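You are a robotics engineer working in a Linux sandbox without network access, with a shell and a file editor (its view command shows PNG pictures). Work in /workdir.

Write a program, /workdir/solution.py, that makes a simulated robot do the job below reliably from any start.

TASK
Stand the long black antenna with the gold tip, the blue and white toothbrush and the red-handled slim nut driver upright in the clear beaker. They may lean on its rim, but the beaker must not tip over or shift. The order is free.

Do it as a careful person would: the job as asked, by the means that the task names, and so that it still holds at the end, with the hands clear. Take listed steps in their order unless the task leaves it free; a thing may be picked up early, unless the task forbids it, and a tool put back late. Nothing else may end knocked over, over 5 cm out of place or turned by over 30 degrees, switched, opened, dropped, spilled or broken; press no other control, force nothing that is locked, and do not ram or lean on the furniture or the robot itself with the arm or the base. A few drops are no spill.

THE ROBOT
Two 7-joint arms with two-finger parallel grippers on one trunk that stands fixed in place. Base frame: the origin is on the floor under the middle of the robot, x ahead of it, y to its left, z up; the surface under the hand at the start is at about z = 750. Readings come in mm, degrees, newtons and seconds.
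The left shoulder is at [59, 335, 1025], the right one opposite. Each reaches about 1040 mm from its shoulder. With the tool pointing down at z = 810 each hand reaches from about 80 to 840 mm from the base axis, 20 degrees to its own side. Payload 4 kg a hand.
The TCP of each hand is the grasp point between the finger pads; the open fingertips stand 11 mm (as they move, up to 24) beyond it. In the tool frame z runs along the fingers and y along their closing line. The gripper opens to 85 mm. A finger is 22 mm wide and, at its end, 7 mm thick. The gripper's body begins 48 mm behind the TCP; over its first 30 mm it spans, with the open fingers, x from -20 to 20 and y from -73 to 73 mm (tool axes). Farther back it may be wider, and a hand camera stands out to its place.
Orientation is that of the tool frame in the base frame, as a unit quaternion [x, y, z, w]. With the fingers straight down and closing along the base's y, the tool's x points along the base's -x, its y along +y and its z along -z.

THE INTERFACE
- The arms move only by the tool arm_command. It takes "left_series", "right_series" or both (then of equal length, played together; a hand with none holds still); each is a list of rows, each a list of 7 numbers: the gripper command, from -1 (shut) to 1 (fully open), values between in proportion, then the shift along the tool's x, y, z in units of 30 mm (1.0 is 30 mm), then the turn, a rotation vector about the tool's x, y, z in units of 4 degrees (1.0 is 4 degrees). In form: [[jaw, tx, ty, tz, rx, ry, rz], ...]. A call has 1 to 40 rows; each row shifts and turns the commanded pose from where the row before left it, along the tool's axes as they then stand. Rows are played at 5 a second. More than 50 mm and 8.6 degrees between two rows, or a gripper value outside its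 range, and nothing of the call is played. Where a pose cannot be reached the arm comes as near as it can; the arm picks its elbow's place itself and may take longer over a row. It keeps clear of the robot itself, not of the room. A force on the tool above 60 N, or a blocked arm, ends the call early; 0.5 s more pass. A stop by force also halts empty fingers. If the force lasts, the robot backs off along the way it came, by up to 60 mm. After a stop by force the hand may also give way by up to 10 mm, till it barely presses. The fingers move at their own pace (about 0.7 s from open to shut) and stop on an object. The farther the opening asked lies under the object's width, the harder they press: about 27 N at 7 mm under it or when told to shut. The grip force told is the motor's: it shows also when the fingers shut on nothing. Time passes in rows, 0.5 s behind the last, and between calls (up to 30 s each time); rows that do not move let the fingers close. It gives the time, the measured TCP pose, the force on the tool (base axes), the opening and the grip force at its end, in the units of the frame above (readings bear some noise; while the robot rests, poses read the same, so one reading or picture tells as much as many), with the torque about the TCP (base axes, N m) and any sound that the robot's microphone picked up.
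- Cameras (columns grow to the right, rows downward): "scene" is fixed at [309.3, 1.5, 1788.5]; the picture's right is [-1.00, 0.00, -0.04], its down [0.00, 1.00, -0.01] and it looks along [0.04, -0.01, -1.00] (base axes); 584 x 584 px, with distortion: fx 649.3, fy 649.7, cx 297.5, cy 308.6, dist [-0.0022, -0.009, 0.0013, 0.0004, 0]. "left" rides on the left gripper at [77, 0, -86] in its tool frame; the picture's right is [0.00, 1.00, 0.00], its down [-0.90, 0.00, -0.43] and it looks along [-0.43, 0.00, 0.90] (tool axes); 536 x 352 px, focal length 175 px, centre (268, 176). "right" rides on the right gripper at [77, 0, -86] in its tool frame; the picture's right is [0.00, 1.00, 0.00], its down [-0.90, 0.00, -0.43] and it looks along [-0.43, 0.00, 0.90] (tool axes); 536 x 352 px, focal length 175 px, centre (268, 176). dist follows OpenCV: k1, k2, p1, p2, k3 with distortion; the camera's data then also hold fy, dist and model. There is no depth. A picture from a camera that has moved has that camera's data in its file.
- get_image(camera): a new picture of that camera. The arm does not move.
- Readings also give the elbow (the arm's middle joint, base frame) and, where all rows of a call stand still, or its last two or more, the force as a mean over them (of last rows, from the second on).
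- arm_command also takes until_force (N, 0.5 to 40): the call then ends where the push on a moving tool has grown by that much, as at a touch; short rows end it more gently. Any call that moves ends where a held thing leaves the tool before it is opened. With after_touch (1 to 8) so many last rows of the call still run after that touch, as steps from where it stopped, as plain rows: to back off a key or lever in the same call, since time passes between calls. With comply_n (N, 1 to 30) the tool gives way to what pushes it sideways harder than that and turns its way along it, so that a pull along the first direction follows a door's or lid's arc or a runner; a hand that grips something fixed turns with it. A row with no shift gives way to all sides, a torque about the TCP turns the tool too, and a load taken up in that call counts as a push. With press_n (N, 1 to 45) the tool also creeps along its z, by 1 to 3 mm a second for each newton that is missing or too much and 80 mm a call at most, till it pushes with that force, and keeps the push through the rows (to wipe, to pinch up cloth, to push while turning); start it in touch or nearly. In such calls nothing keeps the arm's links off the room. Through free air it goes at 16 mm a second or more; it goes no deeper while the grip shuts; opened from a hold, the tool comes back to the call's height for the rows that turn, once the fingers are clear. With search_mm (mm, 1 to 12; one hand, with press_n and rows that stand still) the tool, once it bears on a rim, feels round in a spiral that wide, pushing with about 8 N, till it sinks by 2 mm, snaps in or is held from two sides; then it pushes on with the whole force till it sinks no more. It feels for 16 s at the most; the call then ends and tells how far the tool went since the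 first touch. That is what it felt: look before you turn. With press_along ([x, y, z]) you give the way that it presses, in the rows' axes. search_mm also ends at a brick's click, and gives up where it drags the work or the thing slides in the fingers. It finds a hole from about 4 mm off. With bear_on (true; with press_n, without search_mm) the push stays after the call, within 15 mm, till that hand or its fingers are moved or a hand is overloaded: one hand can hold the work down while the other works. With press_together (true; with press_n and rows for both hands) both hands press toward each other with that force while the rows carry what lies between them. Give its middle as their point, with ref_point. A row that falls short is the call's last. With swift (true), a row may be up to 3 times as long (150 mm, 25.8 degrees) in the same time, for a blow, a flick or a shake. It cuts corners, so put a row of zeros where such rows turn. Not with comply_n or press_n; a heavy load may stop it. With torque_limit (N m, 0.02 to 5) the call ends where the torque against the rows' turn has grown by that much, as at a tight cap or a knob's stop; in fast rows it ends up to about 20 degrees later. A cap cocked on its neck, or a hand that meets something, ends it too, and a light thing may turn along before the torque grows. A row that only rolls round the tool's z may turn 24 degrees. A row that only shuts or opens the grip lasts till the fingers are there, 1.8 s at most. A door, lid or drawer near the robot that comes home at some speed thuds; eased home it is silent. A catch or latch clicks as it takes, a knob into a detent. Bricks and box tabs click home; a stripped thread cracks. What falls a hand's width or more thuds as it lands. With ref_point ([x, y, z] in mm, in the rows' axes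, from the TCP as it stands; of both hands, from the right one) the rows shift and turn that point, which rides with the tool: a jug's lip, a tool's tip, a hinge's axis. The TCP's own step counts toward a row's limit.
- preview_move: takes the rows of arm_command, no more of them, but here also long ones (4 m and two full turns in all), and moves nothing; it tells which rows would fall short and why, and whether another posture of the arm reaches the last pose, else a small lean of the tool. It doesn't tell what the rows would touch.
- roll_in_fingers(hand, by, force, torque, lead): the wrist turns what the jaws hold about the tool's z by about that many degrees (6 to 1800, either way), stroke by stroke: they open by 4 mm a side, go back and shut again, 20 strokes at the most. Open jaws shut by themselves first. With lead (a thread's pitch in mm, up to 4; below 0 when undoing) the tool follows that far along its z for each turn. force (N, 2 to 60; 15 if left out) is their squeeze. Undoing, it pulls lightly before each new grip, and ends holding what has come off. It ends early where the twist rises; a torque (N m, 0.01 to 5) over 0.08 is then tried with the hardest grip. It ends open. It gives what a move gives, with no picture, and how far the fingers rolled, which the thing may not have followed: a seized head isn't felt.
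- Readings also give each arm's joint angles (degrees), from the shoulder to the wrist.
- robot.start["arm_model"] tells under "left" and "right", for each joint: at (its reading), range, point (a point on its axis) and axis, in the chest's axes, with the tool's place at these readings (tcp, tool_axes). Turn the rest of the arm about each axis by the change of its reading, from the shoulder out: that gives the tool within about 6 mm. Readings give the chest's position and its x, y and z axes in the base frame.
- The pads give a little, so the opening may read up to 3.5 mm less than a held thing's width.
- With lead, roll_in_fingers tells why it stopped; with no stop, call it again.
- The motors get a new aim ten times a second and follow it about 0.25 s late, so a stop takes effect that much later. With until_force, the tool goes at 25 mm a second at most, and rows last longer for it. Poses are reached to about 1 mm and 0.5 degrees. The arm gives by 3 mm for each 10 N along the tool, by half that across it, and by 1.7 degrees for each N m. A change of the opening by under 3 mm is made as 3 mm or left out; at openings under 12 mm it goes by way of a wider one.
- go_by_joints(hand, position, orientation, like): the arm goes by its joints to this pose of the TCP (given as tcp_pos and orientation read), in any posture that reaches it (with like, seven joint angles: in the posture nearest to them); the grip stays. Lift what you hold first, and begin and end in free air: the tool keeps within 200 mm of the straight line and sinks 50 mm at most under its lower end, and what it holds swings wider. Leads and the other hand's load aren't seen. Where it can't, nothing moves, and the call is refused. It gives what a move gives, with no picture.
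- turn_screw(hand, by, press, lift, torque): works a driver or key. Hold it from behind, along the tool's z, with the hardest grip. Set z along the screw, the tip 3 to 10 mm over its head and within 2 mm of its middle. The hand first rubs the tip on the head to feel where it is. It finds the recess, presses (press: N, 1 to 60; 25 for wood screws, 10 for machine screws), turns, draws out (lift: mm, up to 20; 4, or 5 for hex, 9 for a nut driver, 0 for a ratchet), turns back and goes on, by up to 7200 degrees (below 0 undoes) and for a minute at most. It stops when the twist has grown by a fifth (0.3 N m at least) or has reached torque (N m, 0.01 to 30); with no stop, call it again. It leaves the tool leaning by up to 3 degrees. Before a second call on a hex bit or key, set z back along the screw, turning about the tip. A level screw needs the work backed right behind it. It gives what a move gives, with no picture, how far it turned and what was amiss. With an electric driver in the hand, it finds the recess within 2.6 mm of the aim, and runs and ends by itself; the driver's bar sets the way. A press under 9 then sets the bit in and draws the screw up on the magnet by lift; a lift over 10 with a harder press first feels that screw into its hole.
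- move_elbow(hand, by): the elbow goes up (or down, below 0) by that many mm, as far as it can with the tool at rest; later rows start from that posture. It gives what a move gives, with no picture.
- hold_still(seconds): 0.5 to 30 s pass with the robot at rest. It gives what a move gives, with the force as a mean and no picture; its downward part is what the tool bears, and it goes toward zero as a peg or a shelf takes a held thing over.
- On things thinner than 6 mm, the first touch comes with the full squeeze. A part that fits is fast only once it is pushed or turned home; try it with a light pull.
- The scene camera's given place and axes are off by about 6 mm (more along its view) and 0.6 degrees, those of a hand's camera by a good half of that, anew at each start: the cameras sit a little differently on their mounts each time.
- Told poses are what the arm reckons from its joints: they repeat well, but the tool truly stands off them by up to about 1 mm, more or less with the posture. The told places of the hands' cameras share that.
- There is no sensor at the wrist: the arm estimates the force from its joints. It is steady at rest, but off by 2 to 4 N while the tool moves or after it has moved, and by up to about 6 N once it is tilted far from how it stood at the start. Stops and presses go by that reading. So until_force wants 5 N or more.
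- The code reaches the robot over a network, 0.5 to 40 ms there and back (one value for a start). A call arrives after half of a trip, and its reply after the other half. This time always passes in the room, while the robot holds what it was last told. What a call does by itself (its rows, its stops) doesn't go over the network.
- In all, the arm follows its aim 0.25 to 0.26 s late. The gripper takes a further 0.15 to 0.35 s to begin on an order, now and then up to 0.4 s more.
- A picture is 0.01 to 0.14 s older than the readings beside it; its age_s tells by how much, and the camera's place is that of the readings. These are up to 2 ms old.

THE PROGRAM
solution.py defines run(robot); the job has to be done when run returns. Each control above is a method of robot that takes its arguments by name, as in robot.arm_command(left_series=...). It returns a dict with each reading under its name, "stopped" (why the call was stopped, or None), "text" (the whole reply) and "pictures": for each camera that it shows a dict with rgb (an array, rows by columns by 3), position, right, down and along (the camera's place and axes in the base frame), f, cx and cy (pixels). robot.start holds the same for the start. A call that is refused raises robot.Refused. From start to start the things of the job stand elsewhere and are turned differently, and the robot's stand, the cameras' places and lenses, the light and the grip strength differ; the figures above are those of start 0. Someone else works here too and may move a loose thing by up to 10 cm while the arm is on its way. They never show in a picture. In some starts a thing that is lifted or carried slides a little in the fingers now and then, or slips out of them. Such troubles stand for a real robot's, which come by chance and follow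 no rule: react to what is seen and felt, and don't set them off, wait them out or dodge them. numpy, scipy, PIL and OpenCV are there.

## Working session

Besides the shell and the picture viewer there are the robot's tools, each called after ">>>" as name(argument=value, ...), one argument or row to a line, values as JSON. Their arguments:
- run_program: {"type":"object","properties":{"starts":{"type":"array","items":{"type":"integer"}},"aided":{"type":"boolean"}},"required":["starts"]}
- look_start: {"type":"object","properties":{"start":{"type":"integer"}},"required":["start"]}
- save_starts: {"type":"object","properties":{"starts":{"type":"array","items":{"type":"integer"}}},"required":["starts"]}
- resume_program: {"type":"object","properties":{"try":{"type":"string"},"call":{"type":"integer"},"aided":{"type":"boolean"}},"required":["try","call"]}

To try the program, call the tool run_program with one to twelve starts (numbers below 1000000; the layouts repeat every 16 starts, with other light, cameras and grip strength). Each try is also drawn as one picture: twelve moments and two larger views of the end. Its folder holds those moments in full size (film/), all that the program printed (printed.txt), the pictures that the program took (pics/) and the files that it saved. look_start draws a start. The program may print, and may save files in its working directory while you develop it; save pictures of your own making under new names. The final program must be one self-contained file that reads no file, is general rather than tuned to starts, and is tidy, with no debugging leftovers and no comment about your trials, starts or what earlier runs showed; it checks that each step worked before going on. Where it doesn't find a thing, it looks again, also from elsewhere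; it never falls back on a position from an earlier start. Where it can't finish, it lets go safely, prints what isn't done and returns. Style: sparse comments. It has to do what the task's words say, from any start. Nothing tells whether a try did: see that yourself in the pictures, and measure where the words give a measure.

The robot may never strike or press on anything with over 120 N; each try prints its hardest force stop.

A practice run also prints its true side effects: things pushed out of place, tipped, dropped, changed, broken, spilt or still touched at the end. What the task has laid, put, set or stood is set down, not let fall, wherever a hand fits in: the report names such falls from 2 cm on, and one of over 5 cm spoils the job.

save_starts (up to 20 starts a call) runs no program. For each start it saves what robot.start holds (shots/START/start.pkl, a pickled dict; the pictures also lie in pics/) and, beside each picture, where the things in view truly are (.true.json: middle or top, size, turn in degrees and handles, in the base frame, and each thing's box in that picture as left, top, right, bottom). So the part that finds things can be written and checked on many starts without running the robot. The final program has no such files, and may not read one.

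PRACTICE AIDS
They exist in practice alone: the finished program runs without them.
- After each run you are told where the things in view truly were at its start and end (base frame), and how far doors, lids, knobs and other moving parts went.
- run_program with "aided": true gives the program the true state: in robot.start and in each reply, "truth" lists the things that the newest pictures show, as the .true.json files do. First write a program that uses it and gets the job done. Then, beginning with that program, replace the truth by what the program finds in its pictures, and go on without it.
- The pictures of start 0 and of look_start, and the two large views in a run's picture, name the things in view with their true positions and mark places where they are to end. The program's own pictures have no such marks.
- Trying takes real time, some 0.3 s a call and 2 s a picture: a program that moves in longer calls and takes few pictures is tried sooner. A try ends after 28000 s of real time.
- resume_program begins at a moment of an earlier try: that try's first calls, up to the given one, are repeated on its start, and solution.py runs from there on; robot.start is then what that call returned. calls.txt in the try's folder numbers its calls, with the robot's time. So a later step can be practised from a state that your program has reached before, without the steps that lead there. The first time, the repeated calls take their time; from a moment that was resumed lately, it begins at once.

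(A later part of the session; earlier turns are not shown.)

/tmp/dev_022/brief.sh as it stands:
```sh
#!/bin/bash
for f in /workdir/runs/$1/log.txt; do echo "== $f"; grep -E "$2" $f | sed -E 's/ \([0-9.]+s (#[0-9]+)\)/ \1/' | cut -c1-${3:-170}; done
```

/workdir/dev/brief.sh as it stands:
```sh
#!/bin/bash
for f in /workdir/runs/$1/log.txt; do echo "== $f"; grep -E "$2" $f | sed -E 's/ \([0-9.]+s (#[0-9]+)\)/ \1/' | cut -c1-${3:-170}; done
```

```bash
cd /workdir && dev/brief.sh '025_start317' "PRINT|STOP|BARRED|REFUSED|pick |plan |SLIP|resting|laying|has_moved|Trace" 170 | head -80
```

```text
== /workdir/runs/025_start317/log.txt
[  88] plan nut driver (1.4, 'right', 118, 0, -1) #36
[ 135] pick nut driver True w6.1 F19.2 z24.4 #54
[ 139]   STOP 56 arm_command stopped in row 7 (right hand): the held thing left the tool; the commanded  | None
[ 139] SLIP nut driver mid [376. 314. 854.] axis [-1.  -0.1  0. ]
[ 139] PRINT Setback: the nut driver is not in the fingers
[ 197] fit_resting nut driver q0.57 flat0.55 ends[[381.0, 336.0, 758.0], [234.0, 285.0, 762.0]]  #85
[ 197] plan nut driver (1.5, 'right', 104, 0, -1) #85
[ 243] pick nut driver True w5.7 F19.3 z24.0 #104
[ 246]   STOP 106 arm_command stopped in row 5 (right hand): the held thing left the tool; the commanded  | None
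[ 246] SLIP nut driver mid [308. 313. 843.] axis [-0.9 -0.3  0. ]
[ 246] PRINT Setback: the nut driver is not in the fingers
[ 325] fit_resting nut driver q0.56 flat0.55 ends[[376.0, 334.0, 758.0], [227.0, 288.0, 762.0]]  #144
[ 325] plan nut driver (1.6, 'right', 118, 12, 1) #144
[ 372] pick nut driver True w6.1 F19.7 z26.1 #163
[ 461] plan antenna (3.4, 'left', 115, 0, -1) #211
[ 496] pick antenna True w7.6 F20.9 z24.2 #227
[ 528] has_moved nut driver MOVED #242
[ 601] has_moved nut driver MOVED #277
[ 690] has_moved nut driver MOVED #318
[ 774]   STOP 359 go_by_joints stopped (left hand): the held thing left the tool; the commanded pose is no | None
[ 774] SLIP antenna mid [541. 221. 953.] axis [-0.1 -0.4  0.9]
[ 774] PRINT Setback: the antenna is not in the fingers
[ 850] fit_resting antenna q0.63 flat0.58 ends[[619.0, 230.0, 754.0], [561.0, 30.0, 762.0]]  #394
[ 850] plan antenna (2.8, 'right', 115, 0, -1) #394
[ 894] pick antenna True w8.4 F20.6 z24.1 #412
[ 937]   STOP 433 arm_command stopped in row 9 (right hand): the force on the tool changed by as much as  | None
[1002] plan toothbrush (8.1, 'right', 138, 0, 1) #465
[1039] pick toothbrush True w9.5 F20.6 z24.4 #477
[1160] PRINT All three stand in the beaker.
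```

View /workdir/runs/025_start317/film.png

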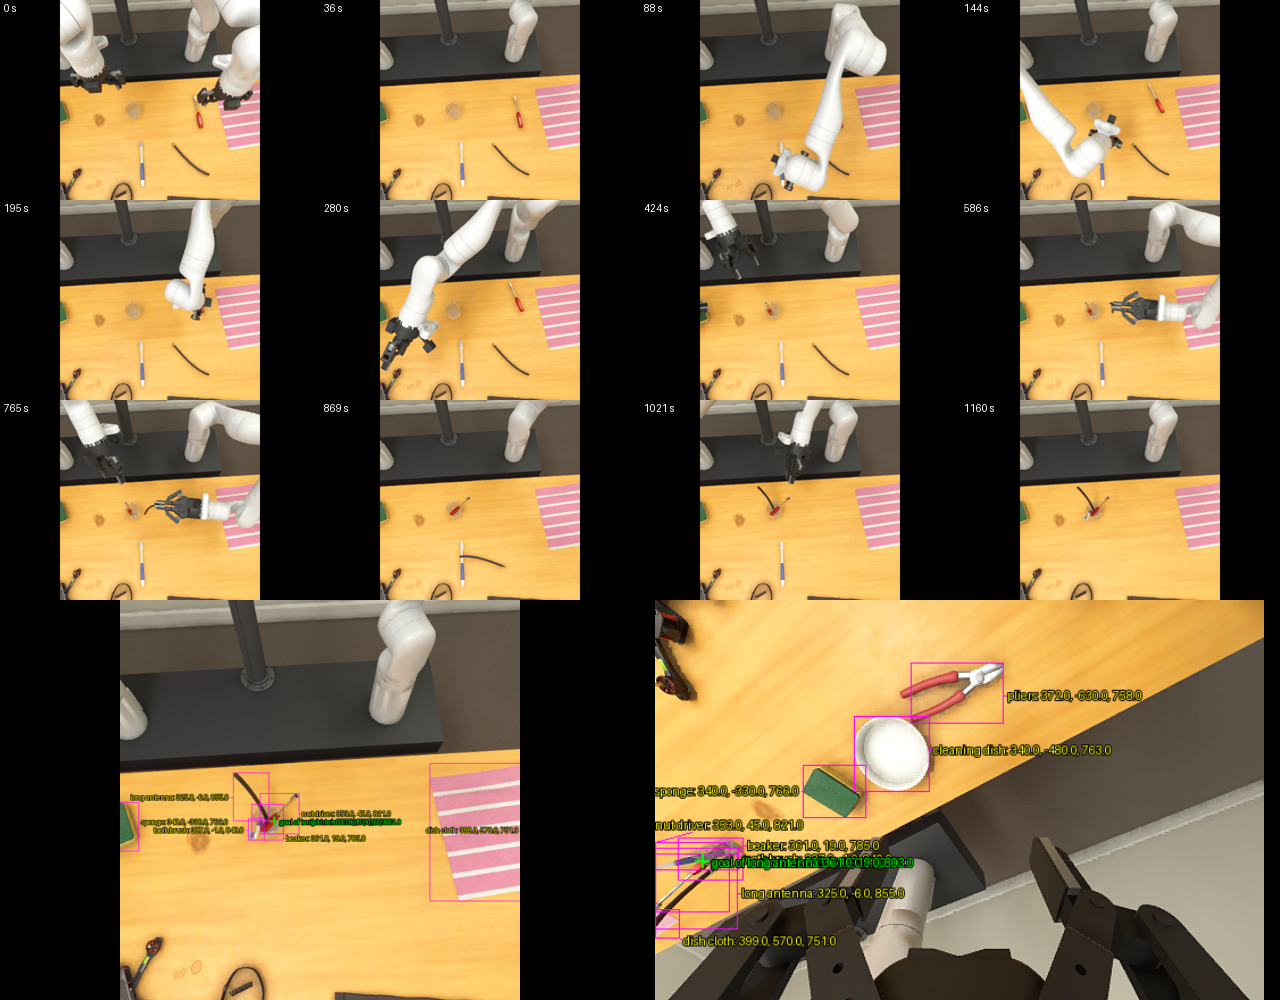

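```bash
cd /workdir && grep -v "arm_command\|get_image\|go_by_joints" runs/025_start317/log.txt | awk '$0 ~ /\[ *[3-9][0-9][0-9]\]|\[1[0-9][0-9][0-9]\]/' | cut -c1-200 | sed -n 1,120p
```

```text
[ 316] recognise nut driver [300.9 311.2 758.7] yaw-163 q0.58 e0.57  (0.9s #140)
[ 325] fit_resting nut driver q0.56 flat0.55 ends[[376.0, 334.0, 758.0], [227.0, 288.0, 762.0]]  (1.1s #144)
[ 325] arrange {'nut driver': -90, 'antenna': -5, 'toothbrush': 140} (12.9s #144)
[ 325] plan nut driver (1.6, 'right', 118, 12, 1) (1.0s #144)
[ 364] recognise nut driver [300.7 311.5 758.7] yaw-163 q0.44 e0.39  (0.0s #157)
[ 366] recognise nut driver [301.3 312.3 758.7] yaw-163 q0.42 e0.27  (0.0s #159)
[ 368] recognise nut driver [301.2 312.1 758.7] yaw-163 q0.40 e0.21  (0.0s #161)
[ 372] pick nut driver True w6.1 F19.7 z26.1 (0.3s #163)
[ 375] insertion near=False 0.5 foot[  0.  -13.7   6.3] lean2.0@-90 (0.3s #165)
[ 402] fit_beaker check_hold [363.2  15.7] q0.39 (0.0s #180)
[ 402] fit_held nut driver wide=False q0.43 0.42 d[0.4 0.  0.8] r[-0.  -0.8 -0. ] mid[406.6 -76.9 934.2] foot[405.6 -75.3 856.2] lean1.4@-61  (0.1s #180)
[ 402] check_hold True beaker [362.1  15.6] w6.1  (0.1s #180)
[ 402] insertion near=True 0.3 foot[  0.  -13.7   6.3] lean2.0@-90 (0.3s #180)
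[ 405] fit_beaker check_hold [363.3  15.6] q0.38 (0.0s #182)
[ 405] fit_held nut driver wide=False q0.48 0.38 d[ 0.2 -0.   0.9] r[ 0.  -2.2  0. ] mid[362.6   0.9 918.8] foot[362.2   3.9 840.8] lean2.3@-84  (0.1s #182)
[ 405] check_hold True beaker [362.1  15.6] w6.1  (0.1s #182)
[ 410] fit_beaker check_hold [363.1  15.6] q0.43 (0.0s #185)
[ 410] fit_held nut driver wide=False q0.43 0.43 d[-0.5 -0.   0.4] r[-0.  -0.6  0. ] mid[361.9   0.3 876.3] foot[361.7   0.9 798.3] lean0.5@-72  (0.1s #185)
[ 410] check_hold True beaker [362.1  15.6] w6.1  (0.2s #185)
[ 416] lower True foot[  0.2 -14.1   3.6] lean2.2@-93 want foot[  0.  -13.7   6.3] lean2.0@-90 F[-3.6, -0.8, 5.2] (0.4s #188)
[ 461] fit_beaker check_beaker [361.8  15.7] q0.38 (0.1s #211)
[ 461] fit_standing nut driver global=True q0.19 mid[361.    3.9 831.3] foot[  0.  -20.    3.8] lean6.1@97  (1.0s #211)
[ 461] presence nut driver True 0.44 q0.19 (2.7s #211)
[ 461] check_contents 
[ 461] check_beaker beaker [362.   15.7]  (5.5s #211)
[ 461] arrange {'nut driver': -110, 'antenna': -25, 'toothbrush': 120} (3.4s #211)
[ 461] plan antenna (3.4, 'left', 115, 0, -1) (1.5s #211)
[ 488] recognise antenna [591.9 243.3 754.5] yaw37 q0.78 e0.76  (0.0s #221)
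[ 490] recognise antenna [591.8 243.9 754.5] yaw37 q0.75 e0.66  (0.0s #223)
[ 492] recognise antenna [591.9 243.8 754.5] yaw37 q0.68 e0.53  (0.0s #225)
[ 496] pick antenna True w7.6 F20.9 z24.2 (0.3s #227)
[ 499] insertion near=False 3.2 foot[12.1 -5.6  6.6] lean10.3@-25 (0.4s #229)
[ 528] fit_beaker check_hold [362.8  14.5] q0.50 (0.0s #242)
[ 528] fit_standing nut driver global=True q0.21 mid[362.8  34.2 826.6] foot[19.1 -9.2  6.1] lean25.2@123  (0.6s #242)
[ 528] has_moved nut driver MOVED (0.7s #242)
[ 528] check_hold False beaker [362.   15.7] w7.2  (1.0s #242)
[ 556] fit_beaker check_beaker [362.4  15.7] q0.36 (0.1s #256)
[ 556] fit_standing nut driver global=True q0.13 mid[365.4   1.2 829.2] foot[-19.   -3.    5.3] lean18.7@-28  (1.0s #256)
[ 556] presence nut driver True 0.31 q0.13 (2.4s #256)
[ 556] check_contents 
[ 556] check_beaker beaker [362.2  15.7]  (5.9s #256)
[ 556] insertion near=False 4.7 foot[13.3  1.2  6.6] lean10.3@5 (0.4s #256)
[ 601] fit_beaker check_hold [362.3  18. ] q0.55 (0.0s #277)
[ 601] fit_standing nut driver global=True q0.20 mid[340.7  31.2 821.2] foot[19.1 -2.6  7.1] lean34.7@156  (0.6s #277)
[ 601] has_moved nut driver MOVED (0.7s #277)
[ 601] check_hold False beaker [362.2  15.7] w6.8  (0.8s #277)
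[ 643] fit_beaker check_beaker [360.8  16.8] q0.33 (0.1s #297)
[ 643] fit_standing nut driver global=True q0.11 mid[365.7  -8.3 819.9] foot[-16.3  17.1   7.3] lean36.6@-64  (0.9s #297)
[ 643] presence nut driver True 0.29 q0.11 (2.2s #297)
[ 643] check_contents 
[ 643] check_beaker beaker [361.5  16.2]  (5.3s #297)
[ 643] insertion near=False 0.5 foot[12.1 -5.6  6.6] lean10.3@-25 (0.4s #297)
[ 690] fit_beaker check_hold [362.8  14.3] q0.48 (0.0s #318)
[ 690] fit_standing nut driver global=True q0.21 mid[361.3  36.7 826.5] foot[18.6 -7.4  6.1] lean25.6@124  (0.6s #318)
[ 690] has_moved nut driver MOVED (0.7s #318)
[ 690] check_hold False beaker [361.5  16.2] w7.2  (0.8s #318)
[ 718] fit_beaker check_beaker [361.1  17. ] q0.32 (0.1s #333)
[ 718] fit_standing nut driver global=True q0.12 mid[356.3  -7.9 827.5] foot[15.5 -1.3  5.9] lean23.4@-131  (0.9s #333)
[ 718] presence nut driver True 0.30 q0.12 (2.3s #333)
[ 718] check_contents 
[ 718] check_beaker beaker [361.3  16.6]  (5.1s #333)
[ 718] insertion near=False 4.2 foot[10.  14.5  6.6] lean10.3@-10 (0.4s #333)
[ 765] fit_beaker check_hold [364.8  16.3] q0.35 (0.0s #354)
[ 765] fit_standing nut driver global=True q0.17 mid[346.4  16.5 828.3] foot[13.1  4.6  5.6] lean21.4@-170  (0.5s #354)
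[ 765] fit_held antenna wide=False q0.01 -0.00 d[-0.3  0.  -0.2] r[ 3.9 -1.5 -0. ] mid[393.8 117.6 958.8] foot[389.  115.7 855.9] lean2.1@34  (0.1s #354)
[ 765] fit_held antenna wide=True q0.29 -0.00 d[-51.4   0.1 -15. ] r[ 17.6 -18.5   2.8] mid[389.3  99.5 908.4] foot[379.3  67.5 811. ] lean18.6@75  (0.5s #354)
[ 765] check_hold True beaker [361.3  16.6] w6.5  (1.3s #354)
[ 765] insertion near=True 3.8 foot[10.  14.5  6.6] lean10.3@-10 (0.4s #354)
[ 768] fit_beaker check_hold [359.9  15.2] q0.13 (0.0s #356)
[ 768] check_hold False beaker [361.3  16.6] w6.5  (0.1s #356)
[ 768] lower False foot[13.5 13.2 91.1] lean1.4@1 want foot[10.  14.5  6.6] lean10.3@-10 F[1.5, 1.3, 0.3] (0.1s #356)
[ 774] SLIP antenna mid [541. 221. 953.] axis [-0.1 -0.4  0.9]
[ 774] PRINT Setback: the antenna is not in the fingers
[ 809] fit_beaker check_beaker [358.7  19.1] q0.45 (0.1s #378)
[ 809] fit_standing nut driver global=True q0.17 mid[348.6  45.5 820.3] foot[  0.3 -18.3   7.2] lean36.1@103  (0.9s #378)
[ 809] presence nut driver True 0.42 q0.17 (2.3s #378)
[ 809] fit_standing antenna global=True q0.09 mid[345.2  57.4 837.3] foot[  6.6 -20.5   5.1] lean36.2@109  (1.7s #378)
[ 809] presence antenna False 0.15 q0.09 (3.9s #378)
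[ 809] check_contents 
[ 809] check_beaker beaker [358.7  19.1]  (10.2s #378)
[ 839] recognise antenna [577.4 133.9 754.5] yaw-114 q0.76 e0.70  (1.9s #390)
[ 850] fit_resting antenna q0.63 flat0.58 ends[[619.0, 230.0, 754.0], [561.0, 30.0, 762.0]]  (3.1s #394)
[ 850] arrange {'nut driver': 110, 'antenna': -165, 'toothbrush': -20} (6.7s #394)
[ 850] plan antenna (2.8, 'right', 115, 0, -1) (3.2s #394)
[ 886] recognise antenna [577.9 137.8 754.5] yaw-114 q0.78 e0.68  (0.0s #406)
[ 888] recognise antenna [578.1 137.3 754.5] yaw-114 q0.68 e0.51  (0.0s #408)
[ 890] recognise antenna [578.  136.7 754.5] yaw-114 q0.60 e0.33  (0.0s #410)
[ 894] pick antenna True w8.4 F20.6 z24.1 (0.3s #412)
[ 897] insertion near=False 2.1 foot[-17.   -4.6   6.4] lean6.6@-165 (0.4s #414)
[ 921] fit_beaker check_hold [359.2  20.3] q0.55 (0.0s #425)
[ 921] fit_standing nut driver global=True q0.25 mid[347.8  44.5 818.9] foot[  3.5 -20.2   7.4] lean38.0@108  (0.5s #425)
[ 921] fit_held antenna wide=False q0.49 0.25 d[3.1 0.  1.1] r[29.   1.4  0. ] mid[374.8 -67.9 962. ] foot[382.9 -66.7 859.3] lean4.0@179  (0.1s #425)
[ 921] check_hold True beaker [358.7  19.1] w8.0  (0.7s #425)
[ 921] insertion near=True 1.8 foot[-17.   -4.6   6.4] lean6.6@-165 (0.4s #425)
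[ 924] fit_beaker check_hold [359.2  20.7] q0.60 (0.0s #427)
[ 924] fit_standing nut driver global=True q0.20 mid[347.   44.2 819.4] foot[  1.8 -20.1   7.4] lean37.3@107  (0.5s #427)
[ 924] fit_held antenna wide=False q0.53 0.49 d[-0.   0.  -0.4] r[-0.9  0.2 -0. ] mid[329.4  10.5 943.3] foot[336.6  13.1 840.6] lean3.6@-170  (0.0s #427)
[ 924] check_hold True beaker [358.7  19.1] w8.0  (0.7s #427)
[ 929] fit_beaker check_hold [359.2  20.8] q0.59 (0.0s #430)
[ 929] fit_standing nut driver global=True q0.19 mid[346.8  43.6 818.3] foot[  4.5 -21.5   7.5] lean38.7@110  (0.6s #430)
[ 929] fit_held antenna wide=False q0.49 0.47 d[-1.4  0.   0.1] r[-0.1 -0.1 -0. ] mid[332.7  10.3 900.2] foot[339.1  13.2 797.5] lean3.2@-165  (0.1s #430)
[ 929] check_hold True beaker [358.7  19.1] w8.0  (0.8s #430)
[ 938] lower True foot[-16.   -3.7   3.8] lean6.9@-164 want foot[-17.   -4.6   6.4] lean6.6@-165 F[-5.2, 1.9, 1.6] (1.5s #434)
[1002] fit_beaker check_beaker [359.3  21.3] q0.37 (0.1s #465)
[1002] fit_standing nut driver global=True q0.23 mid[351.1  48.9 822.8] foot[ 7.5 -9.9  6.8] lean32.2@112  (0.8s #465)
[1002] presence nut driver True 0.44 q0.23 (2.3s #465)
[1002] fit_standing antenna global=True q0.44 mid[330.9   7.6 855.5] foot[-17.8  -2.8   3.4] lean7.0@-138  (1.5s #465)
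[1002] presence antenna True 0.69 q0.44 (3.9s #465)
[1002] check_contents 
[1002] check_beaker beaker [359.   20.2]  (13.9s #465)
[1002] arrange {'nut driver': 130, 'antenna': -145, 'toothbrush': 0} (1.2s #465)
[1002] plan toothbrush (8.1, 'right', 138, 0, 1) (6.3s #465)
[1031] recognise toothbrush [585.4  42.6 754.5] yaw180 q0.53 e0.61  (0.0s #471)
[1033] recognise toothbrush [585.9  43.  754.5] yaw180 q0.54 e0.60  (0.0s #473)
[1035] recognise toothbrush [586.2  43.2 754.5] yaw180 q0.52 e0.48  (0.0s #475)
[1039] pick toothbrush True w9.5 F20.6 z24.4 (0.3s #477)
[1042] insertion near=False 7.4 foot[-11.3 -16.    7.3] lean23.4@0 (0.9s #479)
[1065] fit_beaker check_hold [360.8  19.4] q0.39 (0.0s #491)
[1065] fit_standing nut driver global=True q0.27 mid[342.6  -3.2 826. ] foot[9.3 0.4 6.2] lean26.6@-137  (0.4s #491)
[1065] fit_standing antenna global=True q0.29 mid[335.7   3.7 854.9] foot[-17.6   1.8   3.6] lean10.1@-103  (0.7s #491)
```

```bash
cd /workdir && cat dev/p3_vision.py
```

```text
# ---------------------------------------------------------------- seeing

BEAKER_SEEN, UPRIGHT_SEEN = 0.2, 0.2


class View:
    """One picture as maps of how red, blue, dark, pale and glassy each pixel is, with the robot masked out."""

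    def __init__(self, picture, hidden, mount=np.eye(4)):
        self.picture = picture
        self.told = pose(np.array([picture[k] for k in ("right", "down", "along")]).T, picture["position"])
        self.pose = self.told @ mount
        self.f = picture["f"]
        rgb = cv2.GaussianBlur(picture["rgb"].astype(np.float32), (0, 0), 0.5)
        r, g, b = np.moveaxis(rgb, -1, 0)
        wood = (r > 1.15 * g) & (r < 1.8 * g) & (g > 1.45 * b) & (r > 90)
        if wood.sum() > 500:
            rgb = rgb * ((215, 150, 65) / np.median(rgb[wood], 0)).astype(np.float32)
        r, g, b = np.moveaxis(rgb, -1, 0)
        total, bright, tint = r + g + b + 30, rgb.max(-1), b / (r + 10)
        lit = np.clip((bright - 60) / 40, 0, 1)
        self.maps = np.clip(np.stack([np.minimum(r - 2 * g + b, 1.2 * (r - b)) / total / 0.45,
                                      ((b - r) / total + 0.12) / 0.3,
                                      (185 - bright) / 115,
                                      (tint - 0.35) / 0.45 * lit,
                                      (tint - 0.22) / 0.5 * lit]), 0, 1)
        self.wood = (np.abs(g / (r + 1) - 0.7) < 0.13) & (tint < 0.6) & (bright > 95)
        self.foreign = np.clip(np.maximum(205 - r, b - 85) / 90, 0, 1)
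        self.visible = ~self.covered(hidden)

    def for_upright(self):
        """Upright faces lie in shade and mirror the table, so there anything unlike the table counts too."""
        view = copy.copy(self)
        view.maps = self.maps.copy()
        view.maps[:GLASS] = 0.4 * self.maps[:GLASS] + 0.6 * self.foreign
        return view

    def without(self, spheres):
        view = copy.copy(self)
        view.visible = self.visible & ~self.covered(spheres)
        return view

    def trued(self, seen, true):
        """The view turned about its eye, so that what appeared at `seen` lies at `true`."""
        view, eye = copy.copy(self), self.pose[:3, 3]
        view.pose = pose(rot(np.cross(unit(seen - eye), unit(true - eye))) @ self.pose[:3, :3], eye)
        return view

    def covered(self, spheres):
        h, w = self.wood.shape
        v, u = np.mgrid[1:h:3, 1:w:3]
        rays = unit(np.stack([(u - self.picture["cx"]) / self.f, (v - self.picture["cy"]) / self.f, 1 + 0 * u], -1))
        centres = place(inverse(self.pose), spheres[:, :3])
        far = norm(centres, axis=1) > spheres[:, 3] + 20
        hit = in_line(rays, centres[far], spheres[far, 3])
        return cv2.resize(hit.astype(np.uint8), (w, h), interpolation=cv2.INTER_NEAREST) > 0

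    def pixels(self, local):
        depth = np.maximum(local[..., 2], 1.0)
        x, y = local[..., 0] / depth, local[..., 1] / depth
        if "dist" in self.picture:
            k1, k2, p1, p2, k3 = self.picture["dist"]
            r2 = np.minimum(x * x + y * y, 1.0)
            s = 1 + r2 * (k1 + r2 * (k2 + r2 * k3))
            x, y = x * s + 2 * p1 * x * y + p2 * (r2 + 2 * x * x), y * s + p1 * (r2 + 2 * y * y) + 2 * p2 * x * y
        return self.picture["cx"] - 0.5 + self.f * x, self.picture["cy"] - 0.5 + self.picture.get("fy", self.f) * y

    def sample(self, image, u, v):
        u, v = (np.clip(c, -9, 2000).astype(np.float32) for c in (u, v))
        shape = (-1, u.shape[-1])
        return cv2.remap(image, u.reshape(shape), v.reshape(shape), cv2.INTER_LINEAR).reshape(u.shape)

    def sees(self, u, v):
        return self.sample(self.visible.astype(np.float32), u, v) > 0.99

    def on_plane(self, image, points):
        u, v = self.pixels(place(inverse(self.pose), points))
        return self.sample(image.astype(np.float32), u, v), self.sees(u, v)

    def contrast(self, edges, T, blur=1.0):
        """For poses T (n, 4, 4): each edge element's colour step from inside to outside, and whether it is in view."""
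        T = inverse(self.pose) @ T
        centre, along = place(T, edges[:, :3]), edges[:, 3:6] @ tr(T[:, :3, :3])
        side, wide, tall, colour, _, depth = edges[:, 6:].T
        ray = unit(centre)
        across = unit(np.cross(along, ray))
        end = (side == 0)[:, None]
        normal = np.where(end, np.cross(ray, across), across * side[:, None])
        upness = np.minimum(dot(across, T[:, None, :3, 2]) ** 2, 1)
        radius = np.where(side == 0, wide, np.sqrt(wide ** 2 * (1 - upness) + tall ** 2 * upness))
        facing = -unit(ray - along * dot(ray, along)[..., None])
        edge = centre + normal * radius[..., None] + facing * (tall * (side == 0))[:, None]
        (u, v), (u1, v1) = self.pixels(edge), self.pixels(edge + normal)
        scale = np.maximum(np.hypot(u1 - u, v1 - v), 1e-3)
        steps = np.maximum(blur * np.array([-2.2, -0.8, 0.8, 2.2])[:, None, None], -depth * scale)
        u, v = u + steps * (u1 - u) / scale, v + steps * (v1 - v) / scale
        seen = self.sees(u[1:3], v[1:3]).all(0) & (centre[..., 2] > 25)
        values = np.zeros(u.shape, np.float32)
        for c in np.unique(colour):
            values[..., colour == c] = self.sample(self.maps[int(c)], u[..., colour == c], v[..., colour == c])
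        step = (values[0] + values[1] - values[2] - values[3]) / 2
        return np.where(colour == GLASS, np.clip(step * 4, -0.5, 1), step), seen


def quality(views, edges, T):
    """The mean colour step over the outline that is in view, and the largest share of it in one view."""
    total = weight = share = 0
    for view in views:
        step, seen = view.contrast(edges, T[None])
        w = seen[0] * edges[:, 10]
        total, weight, share = total + w @ step[0], weight + w.sum(), max(share, w.sum() / edges[:, 10].sum())
    return total / max(weight, 1e-6), share


def fit(views, edges, make, start, spread, pull=0.0, rounds=9, count=160, penalty=lambda T: 0):
    """Cross-entropy search for the parameters whose pose make(parameters) lays the outline on the pictures."""
    rng = np.random.default_rng(0)
    start, spread = np.array(start, float), np.array(spread, float)
    shown = [view.contrast(edges, make(start[None]))[1] for view in views]
    best, cover = start, np.diag(spread ** 2)
    for k in range(rounds):
        tries = best + rng.standard_normal((count, len(start))) @ np.linalg.cholesky(cover).T
        tries[0] = best
        T = make(tries)
        score = -pull * (((tries - start) / spread) ** 2).sum(1) - penalty(T)
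        for view, was_seen in zip(views, shown):
            if was_seen.any():
                step, seen = view.contrast(edges, T, 1 + max(0.0, 1 - 0.35 * k))
                score = score + np.where(seen, step, 0.25) @ (was_seen[0] * edges[:, 10]) / edges[:, 10].sum()
        elite = tries[np.argsort(-score)[:count // 10]]
        offsets = elite - best
        best = elite[:count // 20].mean(0)
        cover = 0.15 * cover + 0.45 * np.cov(elite.T) + 0.4 * offsets.T @ offsets / len(elite)
    return make(best[None])[0]


def nudged(T, pivot):
    """Parameters (shift, turn about the pivot), both in T's own axes, to poses."""
    def make(p):
        R = rot(p[:, 3:6])
        return T @ pose(R, pivot - R @ pivot + p[:, :3])
    return make


def fit_mount(views, tool):
    """How a hand's camera sits on its mount, from where the open fingertips appear in its pictures."""
    nominal = inverse(views[-1].told) @ tool
    middle = place(nominal, np.zeros((1, 3)))[0]
    bare = View(views[0].picture, NOTHING)
    bare.pose, bare.maps = np.eye(4), np.min([v.maps for v in views], 0)
    seen = nominal
    for spread in ([3, 3, 3, 0.001, 0.001, 0.006], [1, 1, 1, 0.001, 0.001, 0.006]):
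        shift = nudged(np.eye(4), middle)
        seen = fit([bare], FINGERTIP_EDGES, lambda p, T=seen: shift(p) @ T, np.zeros(6), spread, 0.002, 12, 400)
    return nominal @ inverse(seen), quality([bare], FINGERTIP_EDGES, seen)[0]


def fit_lying(views, item, T, spread=3.0):
    """The pose after a shift and a turn on the table."""
    middle = item.middle(T)

    def make(p):
        return pose(turn(UP, p[:, 2]), middle + p * (1, 1, 0)) @ shifted(T, -middle)

    return fit(views, item.edges, make, np.zeros(3), (spread, spread, spread / 70))


def beaker_pose(xy):
    xy = np.asarray(xy, float)[..., :2]
    return pose(np.eye(3), np.concatenate([xy, np.full(xy.shape[:-1] + (1,), TABLE)], -1))


def fit_beaker(views, T, spread=3.0):
    return fit(views, BEAKER.edges, beaker_pose, T[:2, 3], (spread, spread), rounds=8, count=100)


def table_grid(cell, z, bounds=(130, 900, -700, 600)):
    x, y = np.meshgrid(np.arange(bounds[0], bounds[1], cell), np.arange(bounds[2], bounds[3], cell), indexing="ij")
    return np.stack([x, y, np.full(x.shape, TABLE + z)], -1)


def peaks(score, count, apart):
    score, found = score.copy(), []
    for _ in range(count):
        i, j = np.unravel_index(np.argmax(score), score.shape)
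        found.append((i, j))
        score[max(0, i - apart):i + apart, max(0, j - apart):j + apart] = -np.inf
    return found


def search_lying(view, item, count=3):
    """Likely poses of a lying item in one picture as (rating, pose), from its outline swept over the table."""
    cell, half = 2.5, 46
    grid = table_grid(cell, item.rest)
    image, seen = view.on_plane(view.maps[item.colour], grid)
    narrow = cv2.morphologyEx(image, cv2.MORPH_TOPHAT, cv2.getStructuringElement(cv2.MORPH_ELLIPSE, (13, 13)))
    ridge = np.where(seen, narrow - cv2.blur(narrow, (11, 11)), 0).astype(np.float32)
    edges = item.edges[(item.edges[:, 9] == item.colour) & (item.edges[:, 6] == 1)]
    s = np.arange(edges[0, 0] - 4, edges[-1, 0] + 4, 1.0)
    yaws, flips = combos(rad(np.arange(0, 360, 5)), [0, 1] if item.curved else [0])
    best, which = np.full(image.shape, -1.0), np.zeros(image.shape, int)
    for k, (yaw, flip) in enumerate(zip(yaws, flips)):
        cells = np.round(place(item.lying(0, 0, yaw, flip), item.centre(s))[:, :2] / cell).astype(int) + half
        kernel = np.zeros((2 * half + 1, 2 * half + 1), np.float32)
        np.add.at(kernel, tuple(cells.T), 1 / len(s))
        score = cv2.filter2D(ridge, -1, kernel, borderType=cv2.BORDER_CONSTANT)
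        which[score > best] = k
        best = np.maximum(best, score)
    found = []
    for i, j in peaks(best, count, 30):
        T = item.lying(*grid[i, j, :2], yaws[which[i, j]], flips[which[i, j]])
        found.append(max((rated([view], item.edges, fit_lying([view], item, guess, 4))
                          for guess in (T, reversed_guess(item, T))), key=lambda f: f[0]))
    return found


def reversed_guess(item, T):
    """The pose with the item's coloured part in the same place, end for end."""
    s = item.edges[item.edges[:, 9] == item.colour, 0]
    a, b = item.centre([s.min(), s.max()])
    axis = np.cross(UP, unit(b - a)) if item.curved else UP
    return nudged(T, (a + b) / 2)(np.r_[0, 0, 0, axis * np.pi][None])[0]


def rated(views, edges, T):
    step, share = quality(views, edges, T)
    return step * np.sqrt(share), T


def search_beaker(view, count=6):
    cell = 2.0
    score = 0
    for z, rings in ((FLOOR_Z, ((10, 0.3), (23.5, 0.7), (30.5, -1))), (RIM_Z, ((32.7, 1), (28, -0.5), (37, -0.5)))):
        grid = table_grid(cell, z)
        image, seen = view.on_plane(view.maps[GLASS], grid)
        radius = cell * np.hypot(*np.mgrid[-22:23, -22:23])
        kernel = sum(w * (k := np.exp(-(radius - r) ** 2 / 3)) / k.sum() for r, w in rings)
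        score = score + cv2.filter2D(np.where(seen, np.minimum(image, 0.6), 0.2).astype(np.float32), -1, kernel)
    return [rated([view], BEAKER.edges, fit_beaker([view], beaker_pose(grid[i, j]))) for i, j in peaks(score, count, 15)]


def search(view, thing):
    return search_beaker(view) if thing is BEAKER else search_lying(view, thing)


def refit(views, thing, T, spread=3.0):
    return fit_beaker(views, T, spread) if thing is BEAKER else fit_lying(views, thing, T, spread)


def leads(views, thing):
    """Where on the table the thing may be, best first, by how well all the views agree."""
    ranked = []
    for _, T in sorted((lead for view in views for lead in search(view, thing)), key=lambda lead: -lead[0]):
        T = refit(views, thing, T, 5)
        if all(norm(thing.middle(T) - thing.middle(seen)) > 25 for _, seen in ranked):
            step, share = np.transpose([quality([v], thing.edges, refit([v], thing, T, 5)) for v in views])
            ranked.append((step @ share / (share.sum() + 0.4), T))
    return sorted(ranked, key=lambda lead: -lead[0])


def evenness(view, thing, T):
    """The colour step along the weakest part of the thing's main outline."""
    step, seen = view.contrast(thing.edges, T[None])
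    main = seen[0] & (thing.edges[:, 10] >= 0.7)
    return np.quantile(step[0, main], 0.15) if main.sum() > 8 else 0.0


def presence(views, item, T, rating):
    """How sure it is that an item fitted behind the glass is there: by its outline, and its colour in the best view.

    Colour that is better explained by such an item lying on the table does not count."""
    for _, lead in leads(views, item):
        if agreement(views, item.edges, lead) > rating + 0.08:
            views = [view.without(grown(place_spheres(lead, item.spheres), 3)) for view in views]
            break
    band = place(T, item.edges[item.edges[:, 9] == item.colour, :3])
    band = band[band[:, 2] > min(TABLE + 40, band[:, 2].mean())]
    return rating + max(np.quantile(np.prod(v.on_plane(v.maps[item.colour], band), 0), 0.6) for v in views) / 4


def scores(views, edges, T, blur):
    total = np.zeros(len(T))
    for view in views:
        for i in range(0, len(T), 1000):
            step, seen = view.contrast(edges, T[i:i + 1000], blur)
            total[i:i + 1000] += np.where(seen, step, 0.1) @ edges[:, 10]
    return total


def agreement(views, edges, T):
    """The colour step over the whole outline, mostly by the view that shows it worst; hidden parts count little."""
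    steps = [scores([view], edges, T[None], 1.0)[0] / edges[:, 10].sum() for view in views]
    return (np.mean(steps) + min(steps)) / 2


def fit_resting(views, item, flat):
    """The pose of an item that may be propped up on something, as (rating, pose), from its flat fit in the first view."""
    ends = item.centre([0, item.length])
    chord = pose(frame(ends[1] - ends[0], UP), ends.mean(0))

    def make(p):
        a, b = p[:, :3], p[:, 3:6]
        return pose(frame(b - a, UP) @ turn(UP, p[:, 6]), (a + b) / 2) @ inverse(chord)

    def sunk(T):
        return short_of(lowest(place_spheres(T, item.spheres)), TABLE - 4, 12)

    found, asides, heights = [], np.arange(-15, 16, 5) if item.curved else (-4, 0, 4), np.arange(0, 57, 8)
    for guess in (flat, reversed_guess(item, flat)):
        *offsets, roll = combos(asides, heights, asides, heights, rad(np.arange(0, 360, 45 if item.curved else 180)))
        tries = []
        for end, aside, height in zip(place(guess, ends), offsets[::2], offsets[1::2]):
            sight = views[0].pose[:3, 3] - end
            tries.append(end + aside[:, None] * guess[:3, 1] + height[:, None] * sight / sight[2])
        tries = np.column_stack(tries + [roll])
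        order = np.argsort(sunk(make(tries)) * 40 - scores(views, item.edges, make(tries), 2.0))
        spread = [4] * 6 + [0.3 if item.curved else 0.1]
        found += [fit(views, item.edges, make, p, spread, 0.001, 14, 300, sunk) for p in tries[order[:12:4]]]
    return max(((agreement(views, item.edges, T), T) for T in found), key=lambda f: f[0])


def fit_held(views, item, T, pivot, wide=False):
    """The pose of an item between the pads: it may have slid along them, or turned about their closing line."""
    spread = (3, 0.1, 1.5, 0.15 if item.curved else 0.01, 0.04, 0.002)
    make = nudged(T, pivot)
    guesses = [T]
    if wide:
        along, out, pitch = combos(np.arange(-70, 71, 7), np.arange(-12, 13, 4), rad(np.arange(-90, 91, 3)))
        tries = make(np.column_stack([along * np.cos(pitch), 0 * out, out - along * np.sin(pitch), 0 * out, pitch, 0 * out]))
        guesses += list(tries[np.argsort(-scores(views, item.edges, tries, 2.0))[:40:8]])
    found = []
    for guess in guesses:
        at = place(inverse(guess) @ T, pivot[None])[0]
        found.append(rated(views, item.edges, fit(views, item.edges, nudged(guess, at), np.zeros(6), spread, 0.004, 12, 240)))
    return max(found, key=lambda f: f[0])


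def fit_standing(views, item, beaker, guess=None):
    """The pose of an item that stands in the beaker, near a guess or anywhere in it, as (rating, pose in the beaker)."""
    def make(p):
        return beaker @ standing_pose(item, p[:, :2], np.hypot(p[:, 2], p[:, 3]), np.arctan2(p[:, 3], p[:, 2]), p[:, 4])

    def through_wall(T):
        return short_of(wall_gap(item, inverse(beaker) @ T), -3, 12)

    if guess is None:
        x, y, way = combos(*[np.arange(-21, 22, 7.0)] * 2, rad(np.arange(0, 360, 6)))
        inside = np.hypot(x, y) < FLOOR_RADIUS - 3
        foot, way = np.column_stack([x, y])[inside], way[inside]
        lean = lean_to_rim(item, foot, way, 0 * way, 0)
        rolls = rad(np.arange(0, 360, 45)) if item.curved else [-np.pi / 2]
        tries = [np.column_stack([foot, heading(way)[:, :2] * (share * lean)[:, None], 0 * way + roll])
                 for roll in rolls for share in ([1] if item.curved else [1, 0.6, 0.1])]
        order = np.argsort(-np.concatenate([scores(views, item.edges, make(p), 2.0) for p in tries]))
        starts = np.vstack(tries)[order[:24:4]]
    else:
        axis = guess[:3, 0]
        lean, way = np.arccos(axis[2]), np.arctan2(axis[1], axis[0])
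        foot = place(guess, item.spheres[:1, :3])[0, :2]
        side = standing_pose(item, foot, lean, way, 0.0)[:3, :3].T @ guess[:3, 1]
        starts = [np.r_[foot, heading(way)[:2] * lean, np.arctan2(side[2], side[1])]]
    spread = (3, 3, 0.04, 0.04, 0.3 if item.curved else 0.1)
    found = [fit(views, item.edges, make, p, spread, 0.001, 12, 240, through_wall) for p in starts]
    rating, T = max(((agreement(views, item.edges, T) - through_wall(T), T) for T in found), key=lambda f: f[0])
    return rating, inverse(beaker) @ T


def has_moved(view, item, beaker, T):
    """Whether one view clearly shows a standing item elsewhere than at T."""
    rating, seen = max((fit_standing([view], item, beaker, guess) for guess in (T, None)), key=lambda f: f[0])
    old, new = (place(beaker @ P, item.spheres[:, :3]) - view.pose[:3, 3] for P in (T, seen))
    aside = norm(np.cross(unit(old), new), axis=1).max()
    return aside > 16 and rating > agreement([view], item.edges, beaker @ T) + 0.25
```

```bash
cd /workdir && cat dev/show.py && cat dev/z_log.py | head -150
```

```text
exec(open('/workdir/dev/lib.py').read())
TH={t.name:t for t in ITEMS+(BEAKER,)}
def recs(run): return pickle.load(open(glob.glob(f'/workdir/runs/{run}/rec.pkl')[0],'rb'))
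def mkview(v):
    n,pic,P,vis=v; V=View(pic,np.zeros((0,4))); V.pose=P; V.visible=np.unpackbits(vis)[:V.wood.size].reshape(V.wood.shape)>0; return V
if __name__=='__main__':
    R=recs(sys.argv[1]); ims=[]
    if len(sys.argv)==2: print([(i,r[0],r[1]) for i,r in enumerate(R)]); sys.exit()
    half=int(os.environ.get('H',130)); k=float(os.environ.get('K',2))
    for i in sys.argv[2:]:
        tag,n,views,things=R[int(i)]
        for v in views:
            V=mkview(v); th=[(TH[nm].edges,T) for nm,T in things]
            c=TH[things[0][0]].middle(things[0][1]) if things else V.pose[:3,3]+200*V.pose[:3,2]
            im=draw(V,[] if os.environ.get('RAW') else th,k,half,c,True); cv2.putText(im,f'{i} {tag} #{v[0]}',(4,14),0,.5,(255,255,0),1); ims.append(im)
    sheet(ims,int(os.environ.get('N',min(len(ims),4 if len(ims)>6 or len(ims)==4 else 3))))


# ---- dev logging
import time as _time, pickle as _pickle, traceback as _tb, functools as _ft
np.set_printoptions(precision=1, suppress=True, linewidth=170)
_S = dict(clock=0, truth={}, n=0, rec=[])
_TN = {'nut driver': 'nut driver', 'toothbrush': 'toothbrush', 'antenna': 'long antenna', 'beaker': 'beaker'}
_WATCH = False
_F = open('log.txt', 'w')
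def _p(*a): print(f"[{_S['clock']:4.0f}]", *a, file=_F, flush=True)
def _tru(name):
    t = _S['truth'].get(_TN[name])
    return '' if not t else f"TRUE{[int(v) for v in t['centre']]} y{t['yaw']:.0f} t{t['tilt']} z{int(t['foot_top_z'][0])}"
class _R:
    def __init__(s, r):
        s.r, s.start, s.Refused = r, r.start, r.Refused
        for t in r.start.get('truth') or []: _S['truth'][t['name']] = t
    def __getattr__(s, n):
        f = getattr(s.r, n)
        def g(**k):
            r = f(**k); _S['n'] += 1
            _S['clock'] = r.get('clock', _S['clock'])
            for t in r.get('truth') or []: _S['truth'][t['name']] = t
            if r.get('stopped') or r.get('sound'): _p('  STOP', _S['n'], n, (r.get('stopped') or '')[:75], '|', r.get('sound'))
            extra = [l for l in r['text'].split('\n') if ':' not in l[:24] and l.strip() and 'joints allow' not in l]
            if extra and n != 'get_image' and not r.get('stopped'): _p('  TEXT', _S['n'], extra)
            if n == 'get_image': r['pictures'][k['camera']]['n'] = _S['n']
            elif _WATCH and 'truth' in r and 'job' in _S and (_S['job'].world.standing or _S['job'].held):
                j = _S['job']; tr_ = {t['name']: t for t in s.r.get_image(camera='scene')['truth']}; _S['n'] += 1
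                for name in [i.name for i in j.world.standing] + ['beaker']:
                    t = tr_.get(_TN[name]); old = _S.setdefault('seen', {}).get(name)
                    if t:
                        if old and norm(np.subtract(t['centre'], old[0])) > 2.5: _p('  MOVED', name, old, '->', t['centre'], '#', _S['n'] - 1, n, k.get('hand') or [x for x in k if 'series' in x])
                        _S['seen'][name] = (t['centre'], _S['n'] - 1)
            return r
        return g
def _wrap(owner, name, show):
    f = getattr(owner, name) if owner else globals()[name]
    @_ft.wraps(f)
    def g(*a, **k):
        t = _time.process_time(); r = f(*a, **k)
        m = show(r, *a, **k)
        if m is not None: _p(name, m, f"({_time.process_time() - t:.1f}s #{_S['n']})")
        return r
    setattr(owner, name, g) if owner else globals().__setitem__(name, g)
def _rec(tag, views, things):
    _S['rec'].append((tag, _S['n'], [(v.picture.get('n', 0), v.picture, v.pose, np.packbits(v.visible)) for v in views], [(t.name, T) for t, T in things]))
def _desc(item, T):
    ax = T[:3, 0]
    return f"foot{T[:3,3]} lean{np.degrees(np.arccos(ax[2])):.1f}@{np.degrees(np.arctan2(ax[1],ax[0])):.0f}"
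def _s_recog(r, job, view, thing, near=None):
    if r is None:
        _rec('norecog', [view], [] if near is None else [(thing, near)]); return f"{thing.name} NONE {_tru(thing.name)}"
    _rec('recog', [view], [(thing, r)])
    return f"{thing.name} {thing.middle(r)} yaw{np.degrees(np.arctan2(r[1,0],r[0,0])):.0f} q{rated([view],thing.edges,r)[0]:.2f} e{evenness(view,thing,r):.2f} {_tru(thing.name)}"
def _s_held(r, views, item, T, pivot, wide=False):
    d = inverse(T) @ r[1]; _rec('held', views, [(item, r[1]), (BEAKER, _S['job'].world.beaker)])
    return f"{item.name} wide={wide} q{r[0]:.2f} {rated(views,item.edges,T)[0]:.2f} d{place(d,pivot[None])[0]-pivot} r{np.degrees(rotvec(d[:3,:3]))} mid{item.middle(r[1])} {_desc(item, r[1])} {_tru(item.name)}"
def _s_stand(r, views, item, beaker, guess=None):
    if guess is not None: return None
    return f"{item.name} global={guess is None} q{r[0]:.2f} mid{item.middle(beaker@r[1])} {_desc(item, r[1])} {_tru(item.name)}"
_wrap(Job, 'recognise', _s_recog)
_wrap(None, 'fit_held', _s_held)
_wrap(None, 'fit_standing', _s_stand)
_wrap(Job, 'check_hold', lambda r, j, outside: f"{r} beaker {j.world.beaker[:2,3]} w{j.body.width(j.held[1])} {_tru('beaker')}")
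def _s_fb(r, views, T, spread=3.0):
    import sys
    who = sys._getframe(2).f_code.co_name
    if who in ('check_hold', 'check_beaker', 'find_beaker'): return f"{who} {r[:2,3]} q{rated(views, BEAKER.edges, r)[0]:.2f}"
_wrap(None, 'fit_beaker', _s_fb)
_wrap(Job, 'check_contents', lambda r, j, v: (_rec('survey', v, [(i, j.world.beaker @ T) for i, T in j.world.standing.items()] + [(BEAKER, j.world.beaker)]) or '') + ''.join(f"\n      IN {i.name} {_desc(i, T)} mid{i.middle(j.world.beaker @ T)} {_tru(i.name)}" for i, T in j.world.standing.items()) + f" lost={[i.name for i in j.world.lost]}")
_wrap(Job, 'lower', lambda r, j, t: f"{r} {_desc(j.held.item, j.in_beaker_frame())} want {_desc(j.held.item, t[5])} F{j.body.reading[j.held.hand + '_force']}")
_print = print
def print(*a, **k):
    if 'file' not in k: _print(f"[{_S['clock']:4.0f}] PRINT", *a, file=_F, flush=True)
    _print(*a, **k)
_wrap(Job, 'check_beaker', lambda r, j, *a: f"beaker {j.world.beaker[:2,3]} {_tru('beaker')}")
_wrap(Job, 'find_beaker', lambda r, j, *a: f"beaker {j.world.beaker[:2,3]} {_tru('beaker')} mounts {[j.mounts[h][:3,3] for h in HANDS]}")
_wrap(Job, 'pick', lambda r, j, it, pl: f"{it.name} {r} w{j.body.width(pl.hand)} F{j.body.reading[pl.hand + '_finger_force']}" + (f" z{j.held[3][2,3]-TABLE:.1f}" if j.held else ''))
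_wrap(None, 'presence', lambda r, v, it, T, q: f"{it.name} {r > it.clear.presence} {r:.2f} q{q:.2f}")
_wrap(Body, 'follow', lambda r, b, h, route, c: None if r is None else f'REFUSED {h} {np.degrees(r[0])} tool{b.tool(h)[:3,3]}')
_route = Body.route
def _rt(b, hand, goal, zones, *a):
    try: return _route(b, hand, goal, zones, *a)
    except Barred: _p('BARRED', hand, [round(float(z[0,3])) for z in zones[1:] if len(z)], b.room(hand, np.array([b.joints(hand), goal]), zones, b.other(hand), b.hand_spheres(hand)).round().tolist()); raise
Body.route = _rt
_wrap(None, 'has_moved', lambda r, v, it, *a: f'{it.name} MOVED' if r else None)
def _s_rest(r, views, item, flat):
    _rec('rest', views, [(item, r[1])]); return f"{item.name} q{r[0]:.2f} flat{agreement(views, item.edges, fit_lying(views, item, flat)):.2f} ends{place(r[1], item.centre([0, item.length])).round().tolist()} {_tru(item.name)}"
_wrap(None, 'fit_resting', _s_rest)
_wrap(World, 'way_clear', lambda r, *a: str(r) if r.any() else None)
_wrap(World, 'any_grasp', lambda r, w, it: f"{it.name} {r and (round(float(r[0]),1), r[1], int(r[2][0]), round(np.degrees(r[2][1])), int(r[2][2]))}")
_wrap(World, 'laying', lambda r, *a: str(r and r[0][:3, 3]))
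_cg = Job.check_grip
def _cg2(j):
    try: _cg(j)
    except Slip:
        T = j.body.tool(j.held.hand) @ j.held.hold; _p('SLIP', j.held.item.name, 'mid', j.held.item.middle(T).round(), 'axis', T[:3, 0]); raise
Job.check_grip = _cg2
_wrap(World, 'arrange', lambda r, w: str({k.name: round(np.degrees(wrap(v))) for k, v in w.bearings.items()}))
_wrap(World, 'plan', lambda r, w, it, *a: None if w is not _S['job'].world else f"{it.name} {r and (round(float(r[0]),1), r[1], int(r[2][0]), round(np.degrees(r[2][1])), int(r[2][2]))}")
_wrap(World, 'insertion', lambda r, w, it, h, hold, sl, since, other, near=None: None if not _S['job'].held or w is not _S['job'].world else f"near={near is not None} " + (f"{r[0]:.1f} {_desc(it, inverse(w.beaker)@r[1][-1])}" if r else 'NONE'))
_run = run
_init = Job.__init__
def _i(s, r): _S['job'] = s; _init(s, r)
Job.__init__ = _i
def run(robot):
    try: _run(_R(robot))
    except Exception as e: _p(_tb.format_exc()); print('CRASH', repr(e))
    _p('end calls', _S['n'], 'cpu', round(_time.process_time()))
    _pickle.dump(_S['rec'], open('rec.pkl', 'wb'))
```

```bash
cd /workdir && python dev/show.py 025_start317
```

```text
[(0, 'recog', 8), (1, 'survey', 28), (2, 'recog', 31), (3, 'recog', 34), (4, 'recog', 36), (5, 'recog', 48), (6, 'recog', 50), (7, 'recog', 52), (8, 'survey', 71), (9, 'recog', 81), (10, 'rest', 85), (11, 'recog', 98), (12, 'recog', 100), (13, 'recog', 102), (14, 'survey', 126), (15, 'recog', 140), (16, 'rest', 144), (17, 'recog', 157), (18, 'recog', 159), (19, 'recog', 161), (20, 'held', 180), (21, 'held', 182), (22, 'held', 185), (23, 'survey', 211), (24, 'recog', 221), (25, 'recog', 223), (26, 'recog', 225), (27, 'survey', 256), (28, 'survey', 297), (29, 'survey', 333), (30, 'held', 354), (31, 'held', 354), (32, 'survey',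 378), (33, 'recog', 390), (34, 'rest', 394), (35, 'recog', 406), (36, 'recog', 408), (37, 'recog', 410), (38, 'held', 425), (39, 'held', 427), (40, 'held', 430), (41, 'survey', 465), (42, 'recog', 471), (43, 'recog', 473), (44, 'recog', 475), (45, 'held', 491), (46, 'held', 493), (47, 'held', 495), (48, 'survey', 523)]
```

```bash
cd /workdir && RAW=1 H=70 K=2.2 N=4 python dev/show.py 025_start317 23 27 28 29 32 && cp pics/a.png pics/b.png && H=70 K=2.2 N=4 python dev/show.py 025_start317 23 27 28 29 32; ls runs/025_start317/pics | wc -l;  ls runs/025_start317/pics | sed -n 1,400p | grep png | tr '\n' ' '
```

```text
148
000_left.png 000_right.png 000_scene.png 011_left.png 025_right.png 037_left.png 041_left.png 045_left.png 048_left.png 063_right.png 066_right.png 068_right.png 081_right.png 091_left.png 096_left.png 097_right.png 098_scene.png 103_left.png 108_left.png 123_right.png 126_right.png 128_right.png 141_right.png 155_left.png 164_left.png 165_right.png 166_scene.png 170_left.png 175_left.png 190_right.png 192_right.png 194_right.png 215_left.png 217_left.png 220_left.png 235_left.png 248_right.png 259_left.png 261_left.png 263_left.png 282_right.png 290_right.png 297_right.png 319_right.png 333_right.png 340_right.png 363_right.png 371_right.png 378_right.png 401_right.png 403_right.png 416_right.png 426_left.png 431_left.png 432_right.png 433_scene.png 438_left.png 442_left.png 455_right.png 457_right.png 459_right.png 475_left.png 477_left.png 480_left.png 499_left.png 516_right.png 523_right.png 525_right.png 527_right.png 543_left.png 545_left.png 548_left.png 564_left.png 577_right.png 
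```

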